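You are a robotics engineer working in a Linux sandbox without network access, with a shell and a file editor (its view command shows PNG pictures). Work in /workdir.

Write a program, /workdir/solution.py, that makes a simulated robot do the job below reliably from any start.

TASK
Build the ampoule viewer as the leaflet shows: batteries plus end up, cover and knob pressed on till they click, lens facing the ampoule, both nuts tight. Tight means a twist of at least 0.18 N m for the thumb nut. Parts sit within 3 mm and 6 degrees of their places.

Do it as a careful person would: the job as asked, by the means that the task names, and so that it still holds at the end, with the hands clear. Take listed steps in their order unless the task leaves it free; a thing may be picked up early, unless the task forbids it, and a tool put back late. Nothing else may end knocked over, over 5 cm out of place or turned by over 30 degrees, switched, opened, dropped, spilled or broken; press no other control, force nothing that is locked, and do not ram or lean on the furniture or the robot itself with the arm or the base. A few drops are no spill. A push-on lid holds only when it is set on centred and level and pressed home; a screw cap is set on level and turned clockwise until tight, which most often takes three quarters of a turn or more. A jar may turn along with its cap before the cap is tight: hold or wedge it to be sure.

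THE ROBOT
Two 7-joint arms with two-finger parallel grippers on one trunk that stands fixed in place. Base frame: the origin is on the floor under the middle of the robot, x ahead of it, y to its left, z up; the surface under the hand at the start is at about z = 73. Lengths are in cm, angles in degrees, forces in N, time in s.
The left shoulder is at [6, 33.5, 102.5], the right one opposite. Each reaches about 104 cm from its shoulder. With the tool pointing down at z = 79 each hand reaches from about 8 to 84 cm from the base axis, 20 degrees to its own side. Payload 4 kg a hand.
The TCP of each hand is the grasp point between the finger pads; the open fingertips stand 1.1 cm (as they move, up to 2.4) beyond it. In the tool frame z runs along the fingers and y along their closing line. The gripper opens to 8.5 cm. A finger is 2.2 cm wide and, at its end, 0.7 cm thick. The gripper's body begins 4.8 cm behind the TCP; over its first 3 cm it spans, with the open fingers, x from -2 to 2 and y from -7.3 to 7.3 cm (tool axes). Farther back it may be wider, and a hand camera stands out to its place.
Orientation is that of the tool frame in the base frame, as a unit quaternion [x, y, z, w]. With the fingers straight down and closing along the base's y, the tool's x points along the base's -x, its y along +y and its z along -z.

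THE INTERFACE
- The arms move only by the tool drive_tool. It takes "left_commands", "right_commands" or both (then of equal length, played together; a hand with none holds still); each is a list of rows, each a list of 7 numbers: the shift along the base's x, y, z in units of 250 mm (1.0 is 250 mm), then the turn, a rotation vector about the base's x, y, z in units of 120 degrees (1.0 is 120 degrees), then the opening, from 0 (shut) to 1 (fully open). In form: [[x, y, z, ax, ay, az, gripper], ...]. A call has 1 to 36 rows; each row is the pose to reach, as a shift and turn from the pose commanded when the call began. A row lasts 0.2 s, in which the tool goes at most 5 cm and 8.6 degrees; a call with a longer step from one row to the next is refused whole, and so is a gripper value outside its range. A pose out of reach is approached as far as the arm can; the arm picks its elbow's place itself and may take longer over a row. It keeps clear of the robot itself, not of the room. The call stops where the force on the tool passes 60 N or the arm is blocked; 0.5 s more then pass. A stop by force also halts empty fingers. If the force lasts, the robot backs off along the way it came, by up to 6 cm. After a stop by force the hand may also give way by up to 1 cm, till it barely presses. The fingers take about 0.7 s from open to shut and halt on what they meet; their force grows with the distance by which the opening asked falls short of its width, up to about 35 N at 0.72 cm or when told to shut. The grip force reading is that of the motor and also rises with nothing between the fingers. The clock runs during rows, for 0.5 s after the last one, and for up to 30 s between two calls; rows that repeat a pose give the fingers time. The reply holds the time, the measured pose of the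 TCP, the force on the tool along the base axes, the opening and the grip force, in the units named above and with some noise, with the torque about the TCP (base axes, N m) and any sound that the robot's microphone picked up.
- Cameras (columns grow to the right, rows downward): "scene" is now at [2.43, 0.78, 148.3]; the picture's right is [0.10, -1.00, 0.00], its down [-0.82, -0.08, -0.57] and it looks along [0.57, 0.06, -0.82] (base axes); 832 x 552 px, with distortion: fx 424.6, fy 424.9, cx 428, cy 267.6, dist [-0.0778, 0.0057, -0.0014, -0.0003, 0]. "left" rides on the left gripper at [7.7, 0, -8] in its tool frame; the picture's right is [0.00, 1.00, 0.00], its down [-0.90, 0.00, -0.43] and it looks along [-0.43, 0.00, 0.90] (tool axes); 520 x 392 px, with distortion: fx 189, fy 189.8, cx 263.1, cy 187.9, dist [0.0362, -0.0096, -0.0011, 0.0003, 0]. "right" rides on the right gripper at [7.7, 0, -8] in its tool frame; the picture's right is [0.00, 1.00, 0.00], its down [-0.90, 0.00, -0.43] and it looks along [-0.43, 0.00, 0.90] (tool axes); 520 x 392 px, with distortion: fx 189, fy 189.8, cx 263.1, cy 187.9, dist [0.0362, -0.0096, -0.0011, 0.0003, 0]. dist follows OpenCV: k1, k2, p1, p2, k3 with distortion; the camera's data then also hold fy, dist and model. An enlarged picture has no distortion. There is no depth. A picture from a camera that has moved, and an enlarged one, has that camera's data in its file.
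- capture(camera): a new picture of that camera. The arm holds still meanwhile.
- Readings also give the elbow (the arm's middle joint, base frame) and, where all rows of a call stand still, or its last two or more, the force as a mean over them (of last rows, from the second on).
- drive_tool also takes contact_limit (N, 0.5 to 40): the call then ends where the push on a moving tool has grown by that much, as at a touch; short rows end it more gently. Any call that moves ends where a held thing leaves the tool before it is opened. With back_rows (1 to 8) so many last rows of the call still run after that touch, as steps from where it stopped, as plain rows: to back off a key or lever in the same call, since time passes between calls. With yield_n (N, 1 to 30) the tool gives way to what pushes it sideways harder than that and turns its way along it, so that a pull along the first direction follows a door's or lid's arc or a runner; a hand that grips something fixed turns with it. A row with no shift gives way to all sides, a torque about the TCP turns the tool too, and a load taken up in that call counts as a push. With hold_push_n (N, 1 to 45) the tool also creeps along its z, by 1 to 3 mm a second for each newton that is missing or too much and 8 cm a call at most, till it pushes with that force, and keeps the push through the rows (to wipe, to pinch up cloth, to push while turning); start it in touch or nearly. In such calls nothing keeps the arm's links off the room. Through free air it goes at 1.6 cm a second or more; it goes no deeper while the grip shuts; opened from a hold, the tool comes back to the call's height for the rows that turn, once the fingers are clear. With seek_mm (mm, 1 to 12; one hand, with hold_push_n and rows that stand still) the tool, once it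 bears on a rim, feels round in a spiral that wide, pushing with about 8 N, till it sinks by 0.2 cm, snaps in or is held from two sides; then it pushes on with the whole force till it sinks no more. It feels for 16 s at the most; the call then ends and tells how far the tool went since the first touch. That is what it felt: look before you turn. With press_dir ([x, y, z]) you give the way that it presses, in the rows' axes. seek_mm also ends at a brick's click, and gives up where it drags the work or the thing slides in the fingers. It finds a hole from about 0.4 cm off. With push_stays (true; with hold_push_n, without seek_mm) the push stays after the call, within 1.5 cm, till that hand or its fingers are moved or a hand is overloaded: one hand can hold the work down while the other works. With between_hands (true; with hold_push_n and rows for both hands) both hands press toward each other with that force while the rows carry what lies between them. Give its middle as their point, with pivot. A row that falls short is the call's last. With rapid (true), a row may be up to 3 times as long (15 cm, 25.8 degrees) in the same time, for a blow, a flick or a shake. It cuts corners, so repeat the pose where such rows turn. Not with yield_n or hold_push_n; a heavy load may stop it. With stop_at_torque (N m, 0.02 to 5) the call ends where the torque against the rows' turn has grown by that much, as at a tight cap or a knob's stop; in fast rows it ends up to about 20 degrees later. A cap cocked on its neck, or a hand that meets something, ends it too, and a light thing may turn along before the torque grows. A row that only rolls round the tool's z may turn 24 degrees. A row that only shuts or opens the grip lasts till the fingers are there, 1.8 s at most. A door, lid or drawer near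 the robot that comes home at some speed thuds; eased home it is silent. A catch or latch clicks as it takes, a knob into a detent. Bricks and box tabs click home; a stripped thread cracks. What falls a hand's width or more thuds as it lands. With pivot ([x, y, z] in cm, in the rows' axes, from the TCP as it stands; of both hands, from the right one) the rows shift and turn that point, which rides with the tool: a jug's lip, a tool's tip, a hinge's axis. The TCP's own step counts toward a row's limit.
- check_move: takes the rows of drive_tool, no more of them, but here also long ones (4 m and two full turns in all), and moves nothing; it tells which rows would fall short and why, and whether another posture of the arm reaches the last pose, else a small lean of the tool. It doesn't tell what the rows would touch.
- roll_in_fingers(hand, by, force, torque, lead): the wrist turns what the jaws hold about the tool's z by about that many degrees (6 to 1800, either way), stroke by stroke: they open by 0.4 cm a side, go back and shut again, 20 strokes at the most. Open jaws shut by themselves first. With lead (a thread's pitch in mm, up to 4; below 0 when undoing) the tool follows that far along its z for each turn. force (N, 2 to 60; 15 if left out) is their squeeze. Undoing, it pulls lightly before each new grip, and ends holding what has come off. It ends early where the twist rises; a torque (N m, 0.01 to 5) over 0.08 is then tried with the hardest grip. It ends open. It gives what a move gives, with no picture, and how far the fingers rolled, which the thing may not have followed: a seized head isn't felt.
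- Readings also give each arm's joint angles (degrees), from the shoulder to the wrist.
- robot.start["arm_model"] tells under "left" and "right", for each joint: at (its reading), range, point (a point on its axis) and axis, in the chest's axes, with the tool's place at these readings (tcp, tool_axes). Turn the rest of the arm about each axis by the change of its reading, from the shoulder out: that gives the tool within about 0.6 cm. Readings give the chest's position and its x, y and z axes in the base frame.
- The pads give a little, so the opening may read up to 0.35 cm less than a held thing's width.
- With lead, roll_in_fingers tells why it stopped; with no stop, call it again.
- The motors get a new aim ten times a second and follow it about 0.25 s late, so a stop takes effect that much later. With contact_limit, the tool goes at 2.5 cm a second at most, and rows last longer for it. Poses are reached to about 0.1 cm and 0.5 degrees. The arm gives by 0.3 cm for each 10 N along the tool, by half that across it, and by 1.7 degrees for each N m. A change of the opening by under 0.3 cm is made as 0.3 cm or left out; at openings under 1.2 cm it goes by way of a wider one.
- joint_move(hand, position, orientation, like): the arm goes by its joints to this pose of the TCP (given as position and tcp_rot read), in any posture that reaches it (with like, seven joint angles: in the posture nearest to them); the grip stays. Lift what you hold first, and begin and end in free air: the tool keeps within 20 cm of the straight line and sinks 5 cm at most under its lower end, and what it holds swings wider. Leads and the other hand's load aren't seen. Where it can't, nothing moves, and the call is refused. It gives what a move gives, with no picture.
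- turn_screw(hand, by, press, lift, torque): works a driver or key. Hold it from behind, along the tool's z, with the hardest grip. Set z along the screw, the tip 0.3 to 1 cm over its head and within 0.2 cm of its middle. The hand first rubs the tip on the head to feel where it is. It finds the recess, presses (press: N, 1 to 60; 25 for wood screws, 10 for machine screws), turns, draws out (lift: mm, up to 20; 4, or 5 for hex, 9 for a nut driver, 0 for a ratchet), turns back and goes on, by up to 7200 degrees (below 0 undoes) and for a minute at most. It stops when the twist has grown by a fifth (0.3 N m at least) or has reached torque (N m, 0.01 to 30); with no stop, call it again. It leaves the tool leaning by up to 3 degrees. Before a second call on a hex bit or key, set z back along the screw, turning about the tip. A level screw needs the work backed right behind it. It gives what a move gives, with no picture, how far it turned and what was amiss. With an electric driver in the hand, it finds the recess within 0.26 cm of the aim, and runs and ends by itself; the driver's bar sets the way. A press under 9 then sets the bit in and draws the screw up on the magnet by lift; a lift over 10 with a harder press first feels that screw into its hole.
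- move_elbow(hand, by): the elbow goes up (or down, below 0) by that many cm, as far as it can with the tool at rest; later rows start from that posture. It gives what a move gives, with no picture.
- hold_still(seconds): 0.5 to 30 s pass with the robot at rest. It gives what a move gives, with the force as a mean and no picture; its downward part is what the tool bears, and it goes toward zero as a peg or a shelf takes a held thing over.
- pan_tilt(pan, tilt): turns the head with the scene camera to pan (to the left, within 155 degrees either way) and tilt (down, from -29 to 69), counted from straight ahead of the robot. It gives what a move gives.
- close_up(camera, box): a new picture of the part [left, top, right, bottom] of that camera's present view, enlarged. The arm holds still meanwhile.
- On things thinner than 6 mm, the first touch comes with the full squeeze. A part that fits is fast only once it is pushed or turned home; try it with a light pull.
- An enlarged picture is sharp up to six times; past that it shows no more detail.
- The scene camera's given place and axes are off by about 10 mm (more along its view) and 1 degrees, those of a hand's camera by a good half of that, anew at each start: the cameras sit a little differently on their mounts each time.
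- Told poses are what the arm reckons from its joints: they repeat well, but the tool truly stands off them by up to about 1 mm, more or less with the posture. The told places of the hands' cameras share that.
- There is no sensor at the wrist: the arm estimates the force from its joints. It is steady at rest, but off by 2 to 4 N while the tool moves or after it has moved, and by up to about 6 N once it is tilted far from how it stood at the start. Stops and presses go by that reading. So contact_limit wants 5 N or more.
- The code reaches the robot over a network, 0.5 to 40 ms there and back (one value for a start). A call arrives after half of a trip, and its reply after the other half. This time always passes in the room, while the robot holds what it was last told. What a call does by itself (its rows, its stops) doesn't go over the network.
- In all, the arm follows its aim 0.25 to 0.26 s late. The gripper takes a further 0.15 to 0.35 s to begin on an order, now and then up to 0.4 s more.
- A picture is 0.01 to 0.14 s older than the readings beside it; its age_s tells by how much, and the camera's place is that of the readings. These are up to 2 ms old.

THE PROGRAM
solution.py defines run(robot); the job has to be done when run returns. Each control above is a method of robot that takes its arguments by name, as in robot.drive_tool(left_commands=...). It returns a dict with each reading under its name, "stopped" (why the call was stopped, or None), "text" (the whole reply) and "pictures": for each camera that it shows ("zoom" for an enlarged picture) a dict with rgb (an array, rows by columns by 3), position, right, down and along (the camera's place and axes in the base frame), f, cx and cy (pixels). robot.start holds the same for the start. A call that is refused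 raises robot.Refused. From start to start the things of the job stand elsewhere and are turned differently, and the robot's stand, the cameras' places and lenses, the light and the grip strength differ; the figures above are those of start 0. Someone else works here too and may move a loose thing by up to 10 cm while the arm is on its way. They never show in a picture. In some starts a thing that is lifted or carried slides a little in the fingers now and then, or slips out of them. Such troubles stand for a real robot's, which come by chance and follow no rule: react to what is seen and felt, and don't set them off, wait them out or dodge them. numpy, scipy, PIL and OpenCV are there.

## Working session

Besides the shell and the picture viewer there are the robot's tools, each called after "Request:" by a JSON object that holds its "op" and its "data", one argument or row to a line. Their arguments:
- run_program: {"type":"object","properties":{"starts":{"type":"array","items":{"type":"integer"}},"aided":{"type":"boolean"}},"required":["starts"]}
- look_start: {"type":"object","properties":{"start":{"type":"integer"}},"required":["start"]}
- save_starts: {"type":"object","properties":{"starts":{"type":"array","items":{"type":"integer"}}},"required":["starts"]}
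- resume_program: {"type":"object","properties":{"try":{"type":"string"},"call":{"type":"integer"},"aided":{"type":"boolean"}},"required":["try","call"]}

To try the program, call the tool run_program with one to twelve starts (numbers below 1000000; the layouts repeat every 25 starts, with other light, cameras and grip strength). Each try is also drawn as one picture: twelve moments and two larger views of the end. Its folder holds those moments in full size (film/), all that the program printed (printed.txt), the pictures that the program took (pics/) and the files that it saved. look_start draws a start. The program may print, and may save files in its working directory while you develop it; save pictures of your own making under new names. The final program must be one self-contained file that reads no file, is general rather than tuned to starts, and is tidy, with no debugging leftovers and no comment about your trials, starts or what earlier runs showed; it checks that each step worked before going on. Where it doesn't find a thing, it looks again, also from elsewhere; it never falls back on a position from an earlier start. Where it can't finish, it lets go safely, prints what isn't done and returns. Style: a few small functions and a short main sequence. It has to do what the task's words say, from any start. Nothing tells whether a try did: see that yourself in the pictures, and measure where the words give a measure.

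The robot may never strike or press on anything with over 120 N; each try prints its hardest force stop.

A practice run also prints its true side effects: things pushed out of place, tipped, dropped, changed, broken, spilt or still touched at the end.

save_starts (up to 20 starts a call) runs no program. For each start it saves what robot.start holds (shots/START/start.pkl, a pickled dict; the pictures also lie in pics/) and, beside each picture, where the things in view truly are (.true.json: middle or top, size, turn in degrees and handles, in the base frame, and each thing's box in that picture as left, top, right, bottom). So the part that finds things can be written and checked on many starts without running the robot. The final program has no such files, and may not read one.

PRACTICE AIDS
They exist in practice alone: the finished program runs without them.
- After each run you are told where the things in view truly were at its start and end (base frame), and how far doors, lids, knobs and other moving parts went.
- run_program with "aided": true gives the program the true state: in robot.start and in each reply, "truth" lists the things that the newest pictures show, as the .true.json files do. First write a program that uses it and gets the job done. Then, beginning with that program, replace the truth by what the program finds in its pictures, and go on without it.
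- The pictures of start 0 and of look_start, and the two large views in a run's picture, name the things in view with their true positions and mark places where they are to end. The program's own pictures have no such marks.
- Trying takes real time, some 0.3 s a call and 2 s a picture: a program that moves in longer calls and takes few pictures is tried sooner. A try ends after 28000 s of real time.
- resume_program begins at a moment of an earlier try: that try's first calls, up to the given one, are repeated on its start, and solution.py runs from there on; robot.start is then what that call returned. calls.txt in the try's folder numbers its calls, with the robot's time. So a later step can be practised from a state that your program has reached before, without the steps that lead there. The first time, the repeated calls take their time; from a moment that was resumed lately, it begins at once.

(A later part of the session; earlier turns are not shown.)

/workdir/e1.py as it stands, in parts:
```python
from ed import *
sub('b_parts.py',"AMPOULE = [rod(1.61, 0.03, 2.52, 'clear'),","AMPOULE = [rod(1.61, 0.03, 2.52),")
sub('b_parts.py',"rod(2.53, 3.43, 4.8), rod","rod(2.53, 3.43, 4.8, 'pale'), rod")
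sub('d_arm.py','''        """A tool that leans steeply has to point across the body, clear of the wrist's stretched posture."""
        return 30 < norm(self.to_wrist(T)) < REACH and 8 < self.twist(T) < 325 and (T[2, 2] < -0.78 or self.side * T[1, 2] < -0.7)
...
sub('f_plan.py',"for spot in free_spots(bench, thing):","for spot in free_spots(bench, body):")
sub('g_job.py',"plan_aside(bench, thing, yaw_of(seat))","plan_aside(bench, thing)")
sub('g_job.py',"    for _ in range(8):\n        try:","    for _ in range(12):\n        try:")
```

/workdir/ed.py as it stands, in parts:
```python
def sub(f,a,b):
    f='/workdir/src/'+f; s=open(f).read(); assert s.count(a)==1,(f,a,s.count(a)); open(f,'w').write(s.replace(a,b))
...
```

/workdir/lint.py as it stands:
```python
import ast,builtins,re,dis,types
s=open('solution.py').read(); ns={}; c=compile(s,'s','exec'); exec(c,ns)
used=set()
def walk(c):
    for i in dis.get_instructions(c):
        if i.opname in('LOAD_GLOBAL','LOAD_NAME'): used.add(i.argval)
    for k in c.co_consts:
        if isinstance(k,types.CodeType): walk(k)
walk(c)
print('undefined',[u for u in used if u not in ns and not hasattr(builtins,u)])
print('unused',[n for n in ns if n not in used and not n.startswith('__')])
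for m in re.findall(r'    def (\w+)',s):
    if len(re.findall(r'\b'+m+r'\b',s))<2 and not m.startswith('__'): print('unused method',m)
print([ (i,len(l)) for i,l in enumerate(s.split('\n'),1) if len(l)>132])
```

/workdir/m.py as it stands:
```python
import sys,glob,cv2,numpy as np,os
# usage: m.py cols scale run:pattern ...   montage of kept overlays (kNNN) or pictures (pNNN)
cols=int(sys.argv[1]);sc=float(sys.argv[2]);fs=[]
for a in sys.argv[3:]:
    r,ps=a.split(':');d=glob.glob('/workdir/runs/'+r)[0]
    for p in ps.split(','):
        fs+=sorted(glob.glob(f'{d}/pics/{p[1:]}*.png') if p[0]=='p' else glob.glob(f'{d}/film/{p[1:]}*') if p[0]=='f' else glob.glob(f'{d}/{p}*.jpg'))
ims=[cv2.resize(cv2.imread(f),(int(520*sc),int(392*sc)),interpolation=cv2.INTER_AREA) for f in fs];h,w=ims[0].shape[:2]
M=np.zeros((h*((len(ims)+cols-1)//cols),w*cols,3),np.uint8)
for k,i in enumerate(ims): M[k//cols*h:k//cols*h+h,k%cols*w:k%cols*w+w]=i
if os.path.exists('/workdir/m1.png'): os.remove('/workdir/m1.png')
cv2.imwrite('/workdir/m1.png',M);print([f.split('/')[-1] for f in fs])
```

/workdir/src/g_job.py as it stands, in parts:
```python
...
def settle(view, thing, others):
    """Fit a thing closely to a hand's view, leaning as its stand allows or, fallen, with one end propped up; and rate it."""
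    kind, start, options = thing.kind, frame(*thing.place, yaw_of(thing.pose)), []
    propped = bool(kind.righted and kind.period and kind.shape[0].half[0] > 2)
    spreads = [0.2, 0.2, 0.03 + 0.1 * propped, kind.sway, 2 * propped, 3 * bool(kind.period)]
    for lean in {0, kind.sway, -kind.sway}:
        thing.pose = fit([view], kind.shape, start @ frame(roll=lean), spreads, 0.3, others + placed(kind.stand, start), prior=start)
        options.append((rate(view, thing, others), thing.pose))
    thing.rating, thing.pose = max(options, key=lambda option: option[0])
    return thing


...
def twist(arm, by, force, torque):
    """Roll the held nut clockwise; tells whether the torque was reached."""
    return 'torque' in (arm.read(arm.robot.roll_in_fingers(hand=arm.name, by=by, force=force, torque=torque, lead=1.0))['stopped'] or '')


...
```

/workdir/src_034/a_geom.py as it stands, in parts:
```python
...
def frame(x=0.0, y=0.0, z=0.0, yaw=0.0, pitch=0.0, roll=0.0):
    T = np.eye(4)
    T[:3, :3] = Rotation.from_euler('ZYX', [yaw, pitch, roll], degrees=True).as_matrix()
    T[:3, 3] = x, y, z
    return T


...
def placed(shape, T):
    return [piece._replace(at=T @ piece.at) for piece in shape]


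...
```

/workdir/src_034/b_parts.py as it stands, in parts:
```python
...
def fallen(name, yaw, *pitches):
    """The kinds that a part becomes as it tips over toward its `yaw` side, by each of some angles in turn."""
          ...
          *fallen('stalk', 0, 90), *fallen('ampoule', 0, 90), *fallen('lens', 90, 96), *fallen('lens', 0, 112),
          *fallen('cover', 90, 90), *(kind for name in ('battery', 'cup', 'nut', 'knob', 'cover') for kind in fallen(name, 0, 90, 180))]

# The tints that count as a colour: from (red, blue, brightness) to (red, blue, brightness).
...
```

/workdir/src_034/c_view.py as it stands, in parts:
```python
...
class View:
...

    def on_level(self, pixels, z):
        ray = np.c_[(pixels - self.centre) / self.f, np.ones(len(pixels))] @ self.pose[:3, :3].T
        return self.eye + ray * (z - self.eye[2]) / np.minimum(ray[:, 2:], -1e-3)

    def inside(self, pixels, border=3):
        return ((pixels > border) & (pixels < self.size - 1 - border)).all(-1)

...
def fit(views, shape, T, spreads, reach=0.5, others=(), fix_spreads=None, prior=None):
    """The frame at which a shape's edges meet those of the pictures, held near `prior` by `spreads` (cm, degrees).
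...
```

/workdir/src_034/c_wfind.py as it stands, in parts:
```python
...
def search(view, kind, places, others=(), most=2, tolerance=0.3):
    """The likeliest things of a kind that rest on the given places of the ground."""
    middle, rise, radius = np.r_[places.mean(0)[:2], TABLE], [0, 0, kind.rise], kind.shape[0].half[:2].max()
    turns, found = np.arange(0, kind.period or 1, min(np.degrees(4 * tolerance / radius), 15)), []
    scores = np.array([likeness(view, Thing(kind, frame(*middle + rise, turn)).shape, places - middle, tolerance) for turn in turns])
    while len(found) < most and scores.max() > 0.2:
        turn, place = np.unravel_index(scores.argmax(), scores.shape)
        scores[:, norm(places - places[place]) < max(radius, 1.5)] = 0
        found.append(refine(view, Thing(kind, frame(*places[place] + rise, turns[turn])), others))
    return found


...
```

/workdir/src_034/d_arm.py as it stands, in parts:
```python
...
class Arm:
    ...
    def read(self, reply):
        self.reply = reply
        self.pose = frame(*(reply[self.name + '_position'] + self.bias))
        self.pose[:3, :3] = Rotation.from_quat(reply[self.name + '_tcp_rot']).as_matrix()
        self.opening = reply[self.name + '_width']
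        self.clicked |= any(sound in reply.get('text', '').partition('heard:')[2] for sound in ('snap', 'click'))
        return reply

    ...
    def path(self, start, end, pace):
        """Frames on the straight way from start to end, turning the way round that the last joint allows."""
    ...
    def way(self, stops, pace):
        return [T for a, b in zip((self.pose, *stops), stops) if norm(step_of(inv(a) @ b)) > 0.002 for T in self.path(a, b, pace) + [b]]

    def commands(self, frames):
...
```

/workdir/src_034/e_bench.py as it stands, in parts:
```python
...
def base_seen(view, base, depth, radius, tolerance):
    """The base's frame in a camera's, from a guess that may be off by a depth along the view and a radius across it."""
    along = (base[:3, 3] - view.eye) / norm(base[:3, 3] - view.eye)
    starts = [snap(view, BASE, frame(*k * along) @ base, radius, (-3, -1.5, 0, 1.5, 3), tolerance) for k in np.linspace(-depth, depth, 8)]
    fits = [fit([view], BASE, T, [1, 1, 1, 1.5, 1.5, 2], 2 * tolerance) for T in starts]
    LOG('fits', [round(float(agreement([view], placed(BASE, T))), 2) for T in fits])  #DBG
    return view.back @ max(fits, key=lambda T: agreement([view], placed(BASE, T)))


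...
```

```bash
cd /workdir && python3 - <<'E'
from ed import *
s=open('src/c_view.py').read(); i=s.index('    def on_level'); j=s.index('    def inside'); open('src/c_view.py','w').write(s[:i]+s[j:])
sub('b_parts.py',"*fallen('cover', 90, 90), *(kind for name","*fallen('cover', 90, 90),\n          *(kind for name")
sub('c_wfind.py',"places - middle, tolerance) for turn in turns])","places - middle, tolerance)\n                       for turn in turns])")
sub('d_arm.py',"> 0.002 for T in self.path(a, b, pace) + [b]]","> 0.002\n                for T in self.path(a, b, pace) + [b]]")
sub('e_bench.py',"3), tolerance) for k in np.linspace(-depth, depth, 8)]","3), tolerance)\n              for k in np.linspace(-depth, depth, 8)]")
sub('g_job.py',"""    for lean in {0, kind.sway, -kind.sway}:
        thing.pose = fit([view], kind.shape, start @ frame(roll=lean), spreads, 0.3, others + placed(kind.stand, start), prior=start)
""","""    solid = others + placed(kind.stand, start)
    for lean in {0, kind.sway, -kind.sway}:
        thing.pose = fit([view], kind.shape, start @ frame(roll=lean), spreads, 0.3, solid, prior=start)
""")
sub('g_job.py',"""    return 'torque' in (arm.read(arm.robot.roll_in_fingers(hand=arm.name, by=by, force=force, torque=torque, lead=1.0))['stopped'] or '')
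""","""    reply = arm.read(arm.robot.roll_in_fingers(hand=arm.name, by=by, force=force, torque=torque, lead=1.0))
    return 'torque' in (reply['stopped'] or '')
""")
s=open('src/a_geom.py').read()
open('src/a_geom.py','w').write('''"""Builds the ampoule viewer in the leaflet's order.

Each part is modelled by a few boxes and cylinders, whose outlines are fitted to the pictures: from the head to find
it, and from the hand to take it, to see how it sits in the fingers, to aim it at its seat and to check that it is there.
"""
'''+s)
E
python3 build.py final && python3 lint.py && cp solution.py final_035.py && cp -r src src_035 && sed -n '/^# -* taking a part/,$p' solution.py | head -30
```

```text
undefined []
unused ['run']
[]
# ---------------------------------------------------------------- taking a part

HIGH = 10.0     # above this height the hand has room to look from the side


def settle(view, thing, others):
    """Fit a thing closely to a hand's view, leaning as its stand allows or, fallen, with one end propped up; and rate it."""
    kind, start, options = thing.kind, frame(*thing.place, yaw_of(thing.pose)), []
    propped = bool(kind.righted and kind.period and kind.shape[0].half[0] > 2)
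    spreads = [0.2, 0.2, 0.03 + 0.1 * propped, kind.sway, 2 * propped, 3 * bool(kind.period)]
    solid = others + placed(kind.stand, start)
    for lean in {0, kind.sway, -kind.sway}:
        thing.pose = fit([view], kind.shape, start @ frame(roll=lean), spreads, 0.3, solid, prior=start)
        options.append((rate(view, thing, others), thing.pose))
    thing.rating, thing.pose = max(options, key=lambda option: option[0])
    return thing


def end_for_end(view, thing, others):
    """The frame of a fallen part, turned round if more of its outline is then to be seen."""
    def shown(option):
        return match(view, option.shape, others) * len(outline(option.shape, view.eye, 0.1, others)[0]) ** 0.7

    return max(thing, settle(view, Thing(thing.kind, thing.pose @ frame(yaw=180)), others), key=shown).pose


def inspect(bench, arm, thing):
    """Find a thing again from close by, and measure it."""
    others, places = bench.obstacles(but=thing), bench.places(*thing.place[:2], 2.5, 0.2)
    view = arm.look(corners(placed(thing.kind.shape, thing.pose), 2))
```

Request:
{"op": "run_program", "data": {
  "starts": [120,121,123,124]
}}

```text
start 120: the program ran to its end; ended at 1359 s after 447 calls; force stops 0; side effects: none; picture: runs/035_start120/film.png
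truly, at the start (base frame, cm): grooved post middle [42.2, 28.6, 79.4], turned -107.0 degrees; grooved post middle [40.5, 23.3, 79.4], turned -107.0 degrees; grooved post middle [38.9, 17.9, 79.4], turned -107.0 degrees; black panel middle [71.1, 11.9, 79.1], turned -79.0 degrees; white panel middle [73.5, -1.1, 79.1], turned -79.0 degrees; lamp bar middle [61.6, 40.0, 73.8], turned 1.0 degrees; battery middle [71.2, 32.3, 75.5], turned -161.0 degrees; battery middle [63.5, 31.3, 75.5], turned 179.0 degrees; spinner cup middle [42.7, 11.2, 74.4], turned 80.0 degrees; lens stalk middle [38.8, 4.0, 75.0], turned 169.0 degrees; magnifying lens middle [75.5, -10.2, 76.3], turned -10.0 degrees; test ampoule middle [41.4, -16.7, 77.1], turned -56.0 degrees; thumb nut middle [39.1, -26.1, 73.7], turned -28.0 degrees; thumb nut middle [49.7, -17.1, 73.7], turned 149.0 degrees; battery cover middle [52.5, -29.3, 74.4], turned -31.0 degrees; dimmer knob middle [69.7, -22.9, 73.9], turned 48.0 degrees
truly, at the end (base frame, cm): grooved post middle [58.8, 2.5, 79.8], turned -90.0 degrees; grooved post middle [58.8, 13.6, 79.8], turned -90.0 degrees; grooved post middle [58.8, -8.5, 79.8], turned -90.0 degrees; black panel middle [58.8, 8.0, 80.0], turned -90.0 degrees; white panel middle [58.8, -3.1, 79.9], turned -90.0 degrees; lamp bar middle [58.2, 2.4, 86.2], turned -90.0 degrees; battery middle [49.9, 12.8, 77.3], turned -128.0 degrees; battery middle [49.8, 9.8, 77.3], turned 1.0 degrees; spinner cup middle [53.6, 2.5, 76.0], turned 79.0 degrees; lens stalk middle [49.0, 2.5, 76.6], turned 168.0 degrees; magnifying lens middle [49.0, 2.5, 80.7], turned -90.0 degrees; test ampoule middle [53.5, 2.5, 79.4], turned -42.0 degrees; thumb nut middle [58.8, -8.5, 87.7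], turned -48.0 degrees; thumb nut middle [58.8, 13.5, 87.7], turned 144.0 degrees; battery cover middle [49.8, 11.3, 78.8], turned -90.0 degrees; dimmer knob middle [49.8, -7.0, 75.7], turned 78.0 degrees
Trouble: the fingers did not get round the battery.
Trouble: the fingers did not get round the battery.
Trouble: the battery is not where it was seen.
The viewer is built.

start 121: the program ran to its end; ended at 1300 s after 424 calls; force stops 0; side effects: none; picture: runs/035_start121/film.png
truly, at the start (base frame, cm): grooved post middle [43.1, 39.1, 79.4], turned -82.0 degrees; grooved post middle [43.8, 33.5, 79.4], turned -82.0 degrees; grooved post middle [44.6, 28.0, 79.4], turned -82.0 degrees; black panel middle [68.6, 15.8, 79.1], turned -91.0 degrees; white panel middle [68.4, 2.6, 79.1], turned -91.0 degrees; lamp bar middle [68.3, 38.6, 73.8], turned -84.0 degrees; battery middle [55.9, 37.5, 75.5], turned 104.0 degrees; battery middle [59.9, 43.8, 75.5], turned -178.0 degrees; spinner cup middle [57.1, -28.9, 74.4], turned -72.0 degrees; lens stalk middle [40.4, -0.2, 75.0], turned 127.0 degrees; magnifying lens middle [54.1, 2.2, 77.9], turned -154.0 degrees; test ampoule middle [45.4, -23.2, 77.1], turned -87.0 degrees; thumb nut middle [32.4, -27.9, 73.7], turned -51.0 degrees; thumb nut middle [53.1, -9.4, 73.7], turned -51.0 degrees; battery cover middle [60.2, -21.3, 74.4], turned -72.0 degrees; dimmer knob middle [74.2, -11.5, 73.9], turned -53.0 degrees
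truly, at the end (base frame, cm): grooved post middle [58.8, -3.5, 79.8], turned -90.0 degrees; grooved post middle [58.8, 7.5, 79.8], turned -89.0 degrees; grooved post middle [58.8, 18.5, 79.8], turned -90.0 degrees; black panel middle [58.8, 13.0, 80.0], turned -90.0 degrees; white panel middle [58.9, 2.1, 80.0], turned -90.0 degrees; lamp bar middle [58.1, 7.5, 86.2], turned -90.0 degrees; battery middle [49.7, 17.8, 77.3], turned 60.0 degrees; battery middle [49.8, 14.9, 77.3], turned 167.0 degrees; spinner cup middle [53.6, 7.5, 76.0], turned -5.0 degrees; lens stalk middle [49.0, 7.5, 76.6], turned 127.0 degrees; magnifying lens middle [49.1, 7.5, 80.7], turned -90.0 degrees; test ampoule middle [53.6, 7.6, 79.4], turned -72.0 degrees; thumb nut middle [58.8, 18.5, 87.7], turned -28.0 degrees; thumb nut middle [58.8, -3.5, 87.7], turned -89.0 degrees; battery cover middle [49.8, 16.3, 78.8], turned -90.0 degrees; dimmer knob middle [49.8, -2.0, 75.7], turned -69.0 degrees
Trouble: the fingers did not get round the cover.
Trouble: the cup was dropped.
The viewer is built.

start 123: the program ran to its end; ended at 1379 s after 466 calls; force stops 0; side effects: none; picture: runs/035_start123/film.png
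truly, at the start (base frame, cm): grooved post middle [55.1, 42.8, 79.4], turned -98.0 degrees; grooved post middle [54.4, 37.3, 79.4], turned -98.0 degrees; grooved post middle [53.6, 31.7, 79.4], turned -98.0 degrees; black panel middle [72.2, 18.2, 79.1], turned -94.0 degrees; white panel middle [71.4, 5.0, 79.1], turned -94.0 degrees; lamp bar middle [36.2, 29.1, 73.8], turned -103.0 degrees; battery middle [75.7, 39.0, 75.5], turned -101.0 degrees; battery middle [80.2, 26.0, 75.5], turned 108.0 degrees; spinner cup middle [41.8, 6.7, 74.4], turned -33.0 degrees; lens stalk middle [47.5, -28.5, 75.0], turned 71.0 degrees; magnifying lens middle [49.8, -4.7, 76.3], turned 95.0 degrees; test ampoule middle [59.7, -19.8, 77.1], turned -67.0 degrees; thumb nut middle [79.9, 12.7, 73.7], turned 88.0 degrees; thumb nut middle [65.8, -19.9, 73.7], turned -122.0 degrees; battery cover middle [71.8, -8.3, 74.4], turned -156.0 degrees; dimmer knob middle [37.5, -9.7, 73.9], turned -68.0 degrees
truly, at the end (base frame, cm): grooved post middle [63.8, 23.5, 79.8], turned -89.0 degrees; grooved post middle [63.8, 12.5, 79.8], turned -90.0 degrees; grooved post middle [63.8, 1.5, 79.8], turned -90.0 degrees; black panel middle [63.8, 17.9, 79.9], turned -90.0 degrees; white panel middle [63.9, 7.0, 80.0], turned -90.0 degrees; lamp bar middle [63.1, 12.5, 86.2], turned -90.0 degrees; battery middle [54.7, 22.7, 77.3], turned -147.0 degrees; battery middle [54.8, 19.8, 77.3], turned 168.0 degrees; spinner cup middle [58.6, 12.5, 76.0], turned 42.0 degrees; lens stalk middle [54.0, 12.5, 76.6], turned 102.0 degrees; magnifying lens middle [54.0, 12.5, 80.7], turned 90.0 degrees; test ampoule middle [58.6, 12.5, 79.4], turned -52.0 degrees; thumb nut middle [63.8, 23.5, 87.7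], turned -49.0 degrees; thumb nut middle [63.8, 1.5, 87.7], turned 51.0 degrees; battery cover middle [54.8, 21.3, 78.8], turned -90.0 degrees; dimmer knob middle [54.8, 3.0, 75.7], turned -76.0 degrees
Trouble: the nut was dropped.
Trouble: the nut was dropped.
Trouble: the nut was dropped.
The viewer is built.

start 124: the program ran to its end; ended at 1122 s after 354 calls; force stops 0; side effects: none; picture: runs/035_start124/film.png
truly, at the start (base frame, cm): grooved post middle [48.0, 24.1, 79.4], turned -73.0 degrees; grooved post middle [49.6, 18.8, 79.4], turned -73.0 degrees; grooved post middle [51.3, 13.4, 79.4], turned -73.0 degrees; black panel middle [76.2, 5.5, 79.1], turned -78.0 degrees; white panel middle [78.9, -7.4, 79.1], turned -78.0 degrees; lamp bar middle [75.6, 32.8, 73.8], turned -96.0 degrees; battery middle [66.1, 15.1, 75.5], turned 123.0 degrees; battery middle [64.3, 32.3, 75.5], turned -72.0 degrees; spinner cup middle [63.8, -39.3, 74.4], turned 120.0 degrees; lens stalk middle [51.3, 6.0, 75.0], turned 178.0 degrees; magnifying lens middle [53.7, -9.2, 76.3], turned -153.0 degrees; test ampoule middle [72.2, -31.9, 77.1], turned -69.0 degrees; thumb nut middle [51.2, -18.7, 73.7], turned -85.0 degrees; thumb nut middle [53.8, -38.2, 73.7], turned -143.0 degrees; battery cover middle [41.6, -17.5, 74.4], turned 101.0 degrees; dimmer knob middle [51.4, -1.1, 73.9], turned -32.0 degrees
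truly, at the end (base frame, cm): grooved post middle [68.8, 8.5, 79.8], turned -90.0 degrees; grooved post middle [68.8, -2.5, 79.8], turned -90.0 degrees; grooved post middle [68.8, -13.5, 79.8], turned -90.0 degrees; black panel middle [68.8, 2.9, 79.9], turned -90.0 degrees; white panel middle [68.8, -8.1, 79.9], turned -90.0 degrees; lamp bar middle [68.2, -2.6, 86.2], turned -90.0 degrees; battery middle [59.8, 4.8, 77.3], turned 138.0 degrees; battery middle [59.7, 7.8, 77.3], turned -117.0 degrees; spinner cup middle [63.6, -2.5, 76.0], turned -173.0 degrees; lens stalk middle [59.0, -2.5, 76.6], turned 133.0 degrees; magnifying lens middle [59.0, -2.5, 80.7], turned -89.0 degrees; test ampoule middle [63.5, -2.5, 79.4], turned -53.0 degrees; thumb nut middle [68.8, 8.5, 87.7], turned -89.0 degrees; thumb nut middle [68.8, -13.5, 87.7], turned -150.0 degrees; battery cover middle [59.8, 6.3, 78.8], turned 90.0 degrees; dimmer knob middle [59.8, -12.0, 75.7], turned -31.0 degrees
The viewer is built.
```

```bash
cd /workdir; head -c 600 runs/035_start120/calls.txt; echo; ls runs/035_start120 | head; grep -n "" runs/035_start120/calls.txt | sed -n 130,215p | cut -c1-170
```

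```text
1 4.1 s drive_tool
2 8.6 s drive_tool
3 8.6 s capture
4 11.9 s close_up
5 18.1 s drive_tool
6 18.2 s close_up
7 19.8 s drive_tool
8 19.8 s close_up
9 22.9 s drive_tool
10 22.9 s close_up
11 26.1 s drive_tool
12 26.1 s close_up
13 38.9 s drive_tool
14 43.8 s drive_tool
15 43.8 s close_up
16 45.4 s drive_tool
17 45.4 s close_up
18 48.6 s drive_tool
19 48.6 s close_up
20 51.7 s drive_tool
21 51.7 s close_up
22 75.7 s drive_tool
23 75.7 s capture
24 75.7 s close_up
25 75.8 s close_up
26 75.8 s close_up
27 75.8 s close_up
28 75.8 s close_up
29 75.9 s close_up
30 112.2 s drive_tool
31 112.2 s close_
calls.txt
film
film.png
pics
printed.txt
solution.py
130:130 300.7 s drive_tool
131:131 302.2 s drive_tool
132:132 302.2 s close_up
133:133 308.3 s drive_tool
134:134 308.3 s capture
135:135 308.4 s close_up
136:136 308.4 s close_up
137:137 308.5 s close_up
138:138 308.5 s close_up
139:139 308.6 s close_up
140:140 308.6 s close_up
141:141 343.9 s drive_tool
142:142 343.9 s close_up
143:143 345.7 s drive_tool
144:144 347.6 s drive_tool
145:145 349.3 s drive_tool
146:146 355.0 s drive_tool
147:147 355.0 s capture
148:148 355.1 s close_up
149:149 355.1 s close_up
150:150 355.1 s close_up
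151:151 355.2 s close_up
152:152 355.2 s close_up
153:153 355.2 s close_up
154:154 389.9 s drive_tool
155:155 389.9 s close_up
156:156 392.0 s drive_tool
157:157 394.1 s drive_tool
158:158 396.3 s drive_tool
159:159 396.3 s close_up
160:160 398.0 s drive_tool
161:161 402.2 s drive_tool
162:162 403.7 s drive_tool
163:163 405.2 s drive_tool
164:164 405.2 s close_up
165:165 406.2 s drive_tool
166:166 406.2 s close_up
167:167 408.6 s drive_tool
168:168 410.7 s drive_tool
169:169 412.4 s drive_tool
170:170 417.7 s drive_tool
171:171 417.7 s capture
172:172 417.8 s close_up
173:173 417.8 s close_up
174:174 417.8 s close_up
175:175 417.9 s close_up
176:176 417.9 s close_up
177:177 417.9 s close_up
178:178 451.9 s drive_tool
179:179 451.9 s close_up
180:180 456.9 s drive_tool
181:181 456.9 s capture
182:182 456.9 s close_up
183:183 457.0 s close_up
184:184 457.0 s close_up
185:185 457.1 s close_up
186:186 457.1 s close_up
187:187 457.1 s close_up
188:188 492.0 s drive_tool
189:189 492.0 s close_up
190:190 495.1 s drive_tool
191:191 497.2 s drive_tool
192:192 498.9 s drive_tool
193:193 498.9 s close_up
194:194 500.6 s drive_tool
195:195 506.7 s drive_tool
196:196 506.7 s close_up
197:197 507.6 s close_up
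198:198 509.2 s drive_tool
199:199 510.7 s drive_tool
200:200 511.9 s drive_tool
201:201 513.9 s drive_tool
202:202 515.2 s drive_tool
203:203 517.9 s drive_tool
204:204 519.6 s drive_tool
205:205 521.1 s drive_tool
206:206 521.1 s close_up
207:207 526.3 s drive_tool
208:208 526.3 s capture
209:209 530.0 s check_move
210:210 536.0 s drive_tool
211:211 536.0 s close_up
212:212 539.1 s drive_tool
213:213 541.2 s drive_tool
214:214 543.1 s drive_tool
215:215 543.1 s close_up
```

View /workdir/runs/035_start123/film.png

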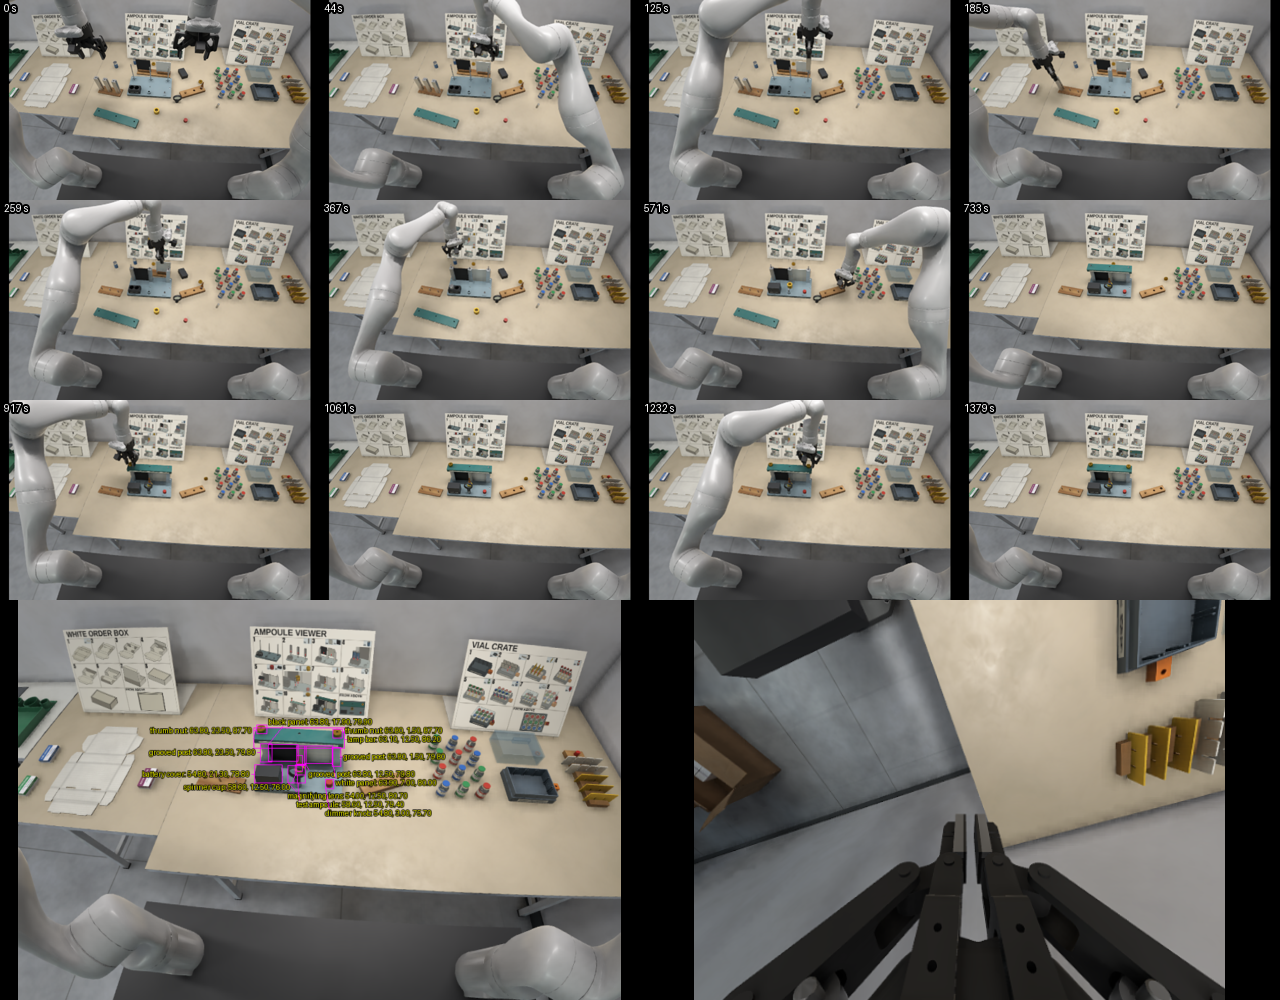

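```bash
cd /workdir && ls runs/035_start120/pics | grep png | awk -F_ '$1>=40 && $1<=115' | tr '\n' ' '; sed -n 112,130p runs/035_start120/calls.txt | tr '\n' ';'
```

```text
044_zoom.png 048_zoom.png 049_zoom.png 058_zoom.png 061_zoom.png 065_zoom.png 067_zoom.png 072_zoom.png 076_zoom.png 077_zoom.png 087_zoom.png 090_zoom.png 092_zoom.png 096_zoom.png 100_zoom.png 101_zoom.png 111_zoom.png 114_zoom.png 112 267.4 s close_up;113 270.4 s drive_tool;114 270.4 s close_up;115 273.2 s drive_tool;116 275.3 s drive_tool;117 277.0 s drive_tool;118 277.0 s close_up;119 278.6 s drive_tool;120 284.0 s drive_tool;121 284.0 s close_up;122 284.7 s close_up;123 284.7 s close_up;124 287.1 s drive_tool;125 288.6 s drive_tool;126 289.8 s drive_tool;127 291.7 s drive_tool;128 296.0 s drive_tool;129 299.0 s drive_tool;130 300.7 s drive_tool;
```

```bash
cd /workdir && ls runs/035_start120/pics | grep png | awk -F_ '$1+0>=130 && $1+0<=235' | tr '\n' ' '; python3 - <<'E'
import glob,cv2,numpy as np
fs=[f for f in sorted(glob.glob('runs/035_start120/pics/*.png')) if int(f.split('/')[-1][:3]) in (142,155,159,164,166,179,189,193,196,197,206,211)]
ims=[]
for f in fs:
    i=cv2.resize(cv2.imread(f),(390,294)); cv2.putText(i,f.split('/')[-1],(3,16),0,.6,(0,0,255),2); ims.append(i)
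M=np.zeros((294*3,390*4,3),np.uint8)
for k,i in enumerate(ims): M[k//4*294:k//4*294+294,k%4*390:k%4*390+390]=i
cv2.imwrite('m1.png',M)
E
```

```text
134_zoom.png 136_zoom.png 140_zoom.png 144_zoom.png 145_zoom.png 146_zoom.png 156_zoom.png 158_scene.png 159_zoom.png 160_zoom.png 161_zoom.png 162_zoom.png 163_zoom.png 164_zoom.png 167_zoom.png 172_scene.png 173_zoom.png 174_zoom.png 175_zoom.png 176_zoom.png 177_zoom.png 178_zoom.png 181_zoom.png 185_zoom.png 190_zoom.png 192_zoom.png 198_scene.png 199_zoom.png 200_zoom.png 201_zoom.png 202_zoom.png 203_zoom.png 204_zoom.png 207_zoom.png 209_scene.png 210_zoom.png 211_zoom.png 212_zoom.png 213_zoom.png 214_zoom.png 215_zoom.png 218_zoom.png 222_zoom.png 225_zoom.png 226_zoom.png 
```

View /workdir/m1.png

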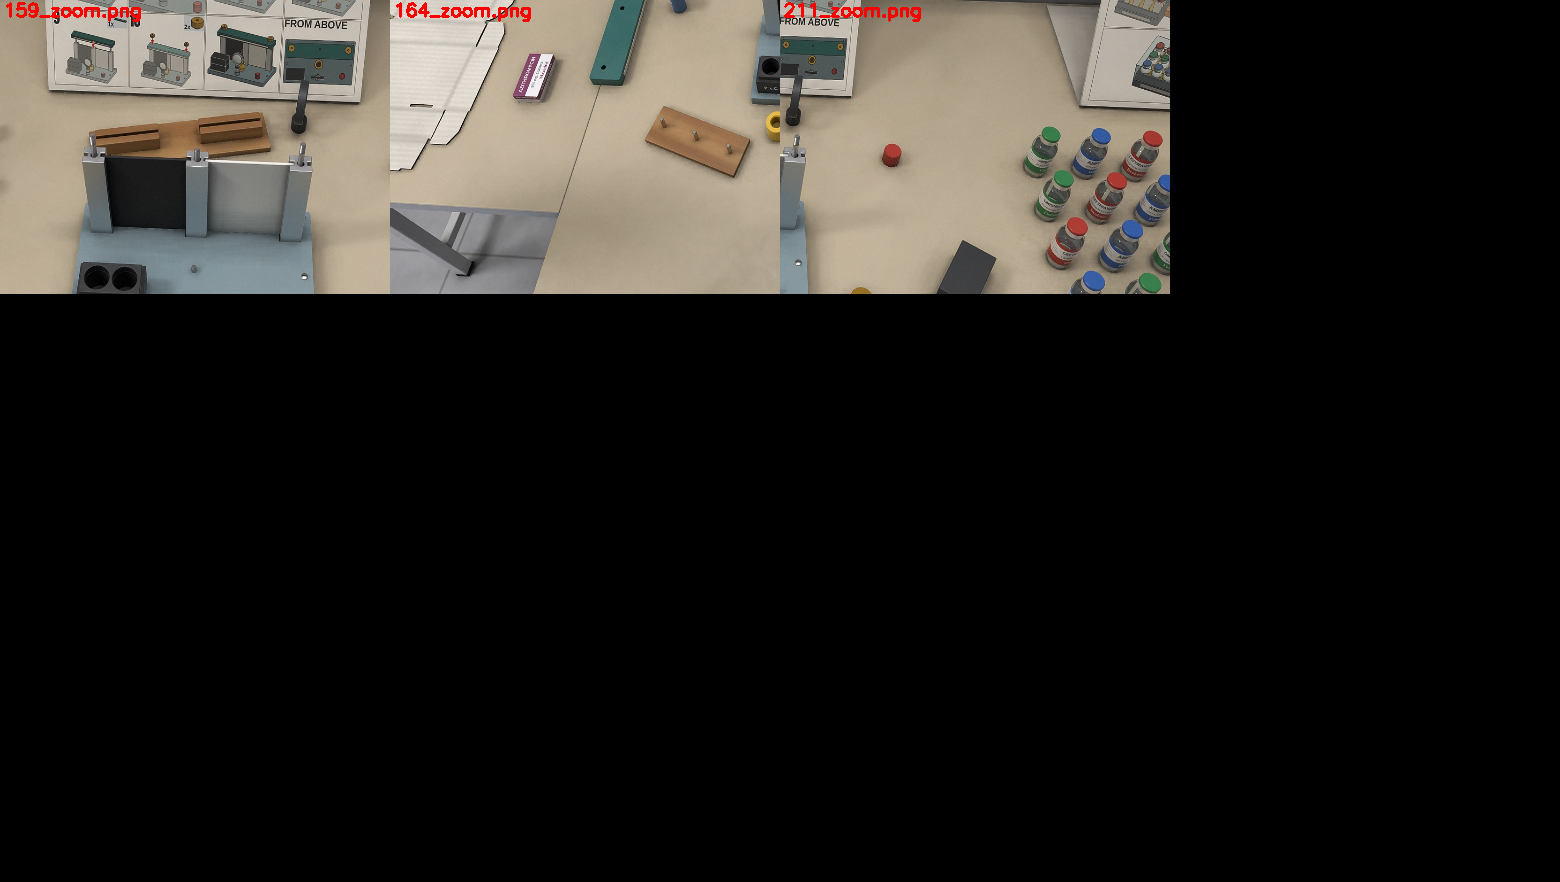

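```bash
cd /workdir && python3 m.py 4 .65 '035_start120:p161,p167,p175,p181,p185,p190,p192,p201,p207,p212,p218,p222,p225,p226,p23*'
```

```text
['161_zoom.png', '167_zoom.png', '175_zoom.png', '181_zoom.png', '185_zoom.png', '190_zoom.png', '192_zoom.png', '201_zoom.png', '207_zoom.png', '212_zoom.png', '218_zoom.png', '222_zoom.png', '225_zoom.png', '226_zoom.png', '236_zoom.png', '238_scene.png']
```

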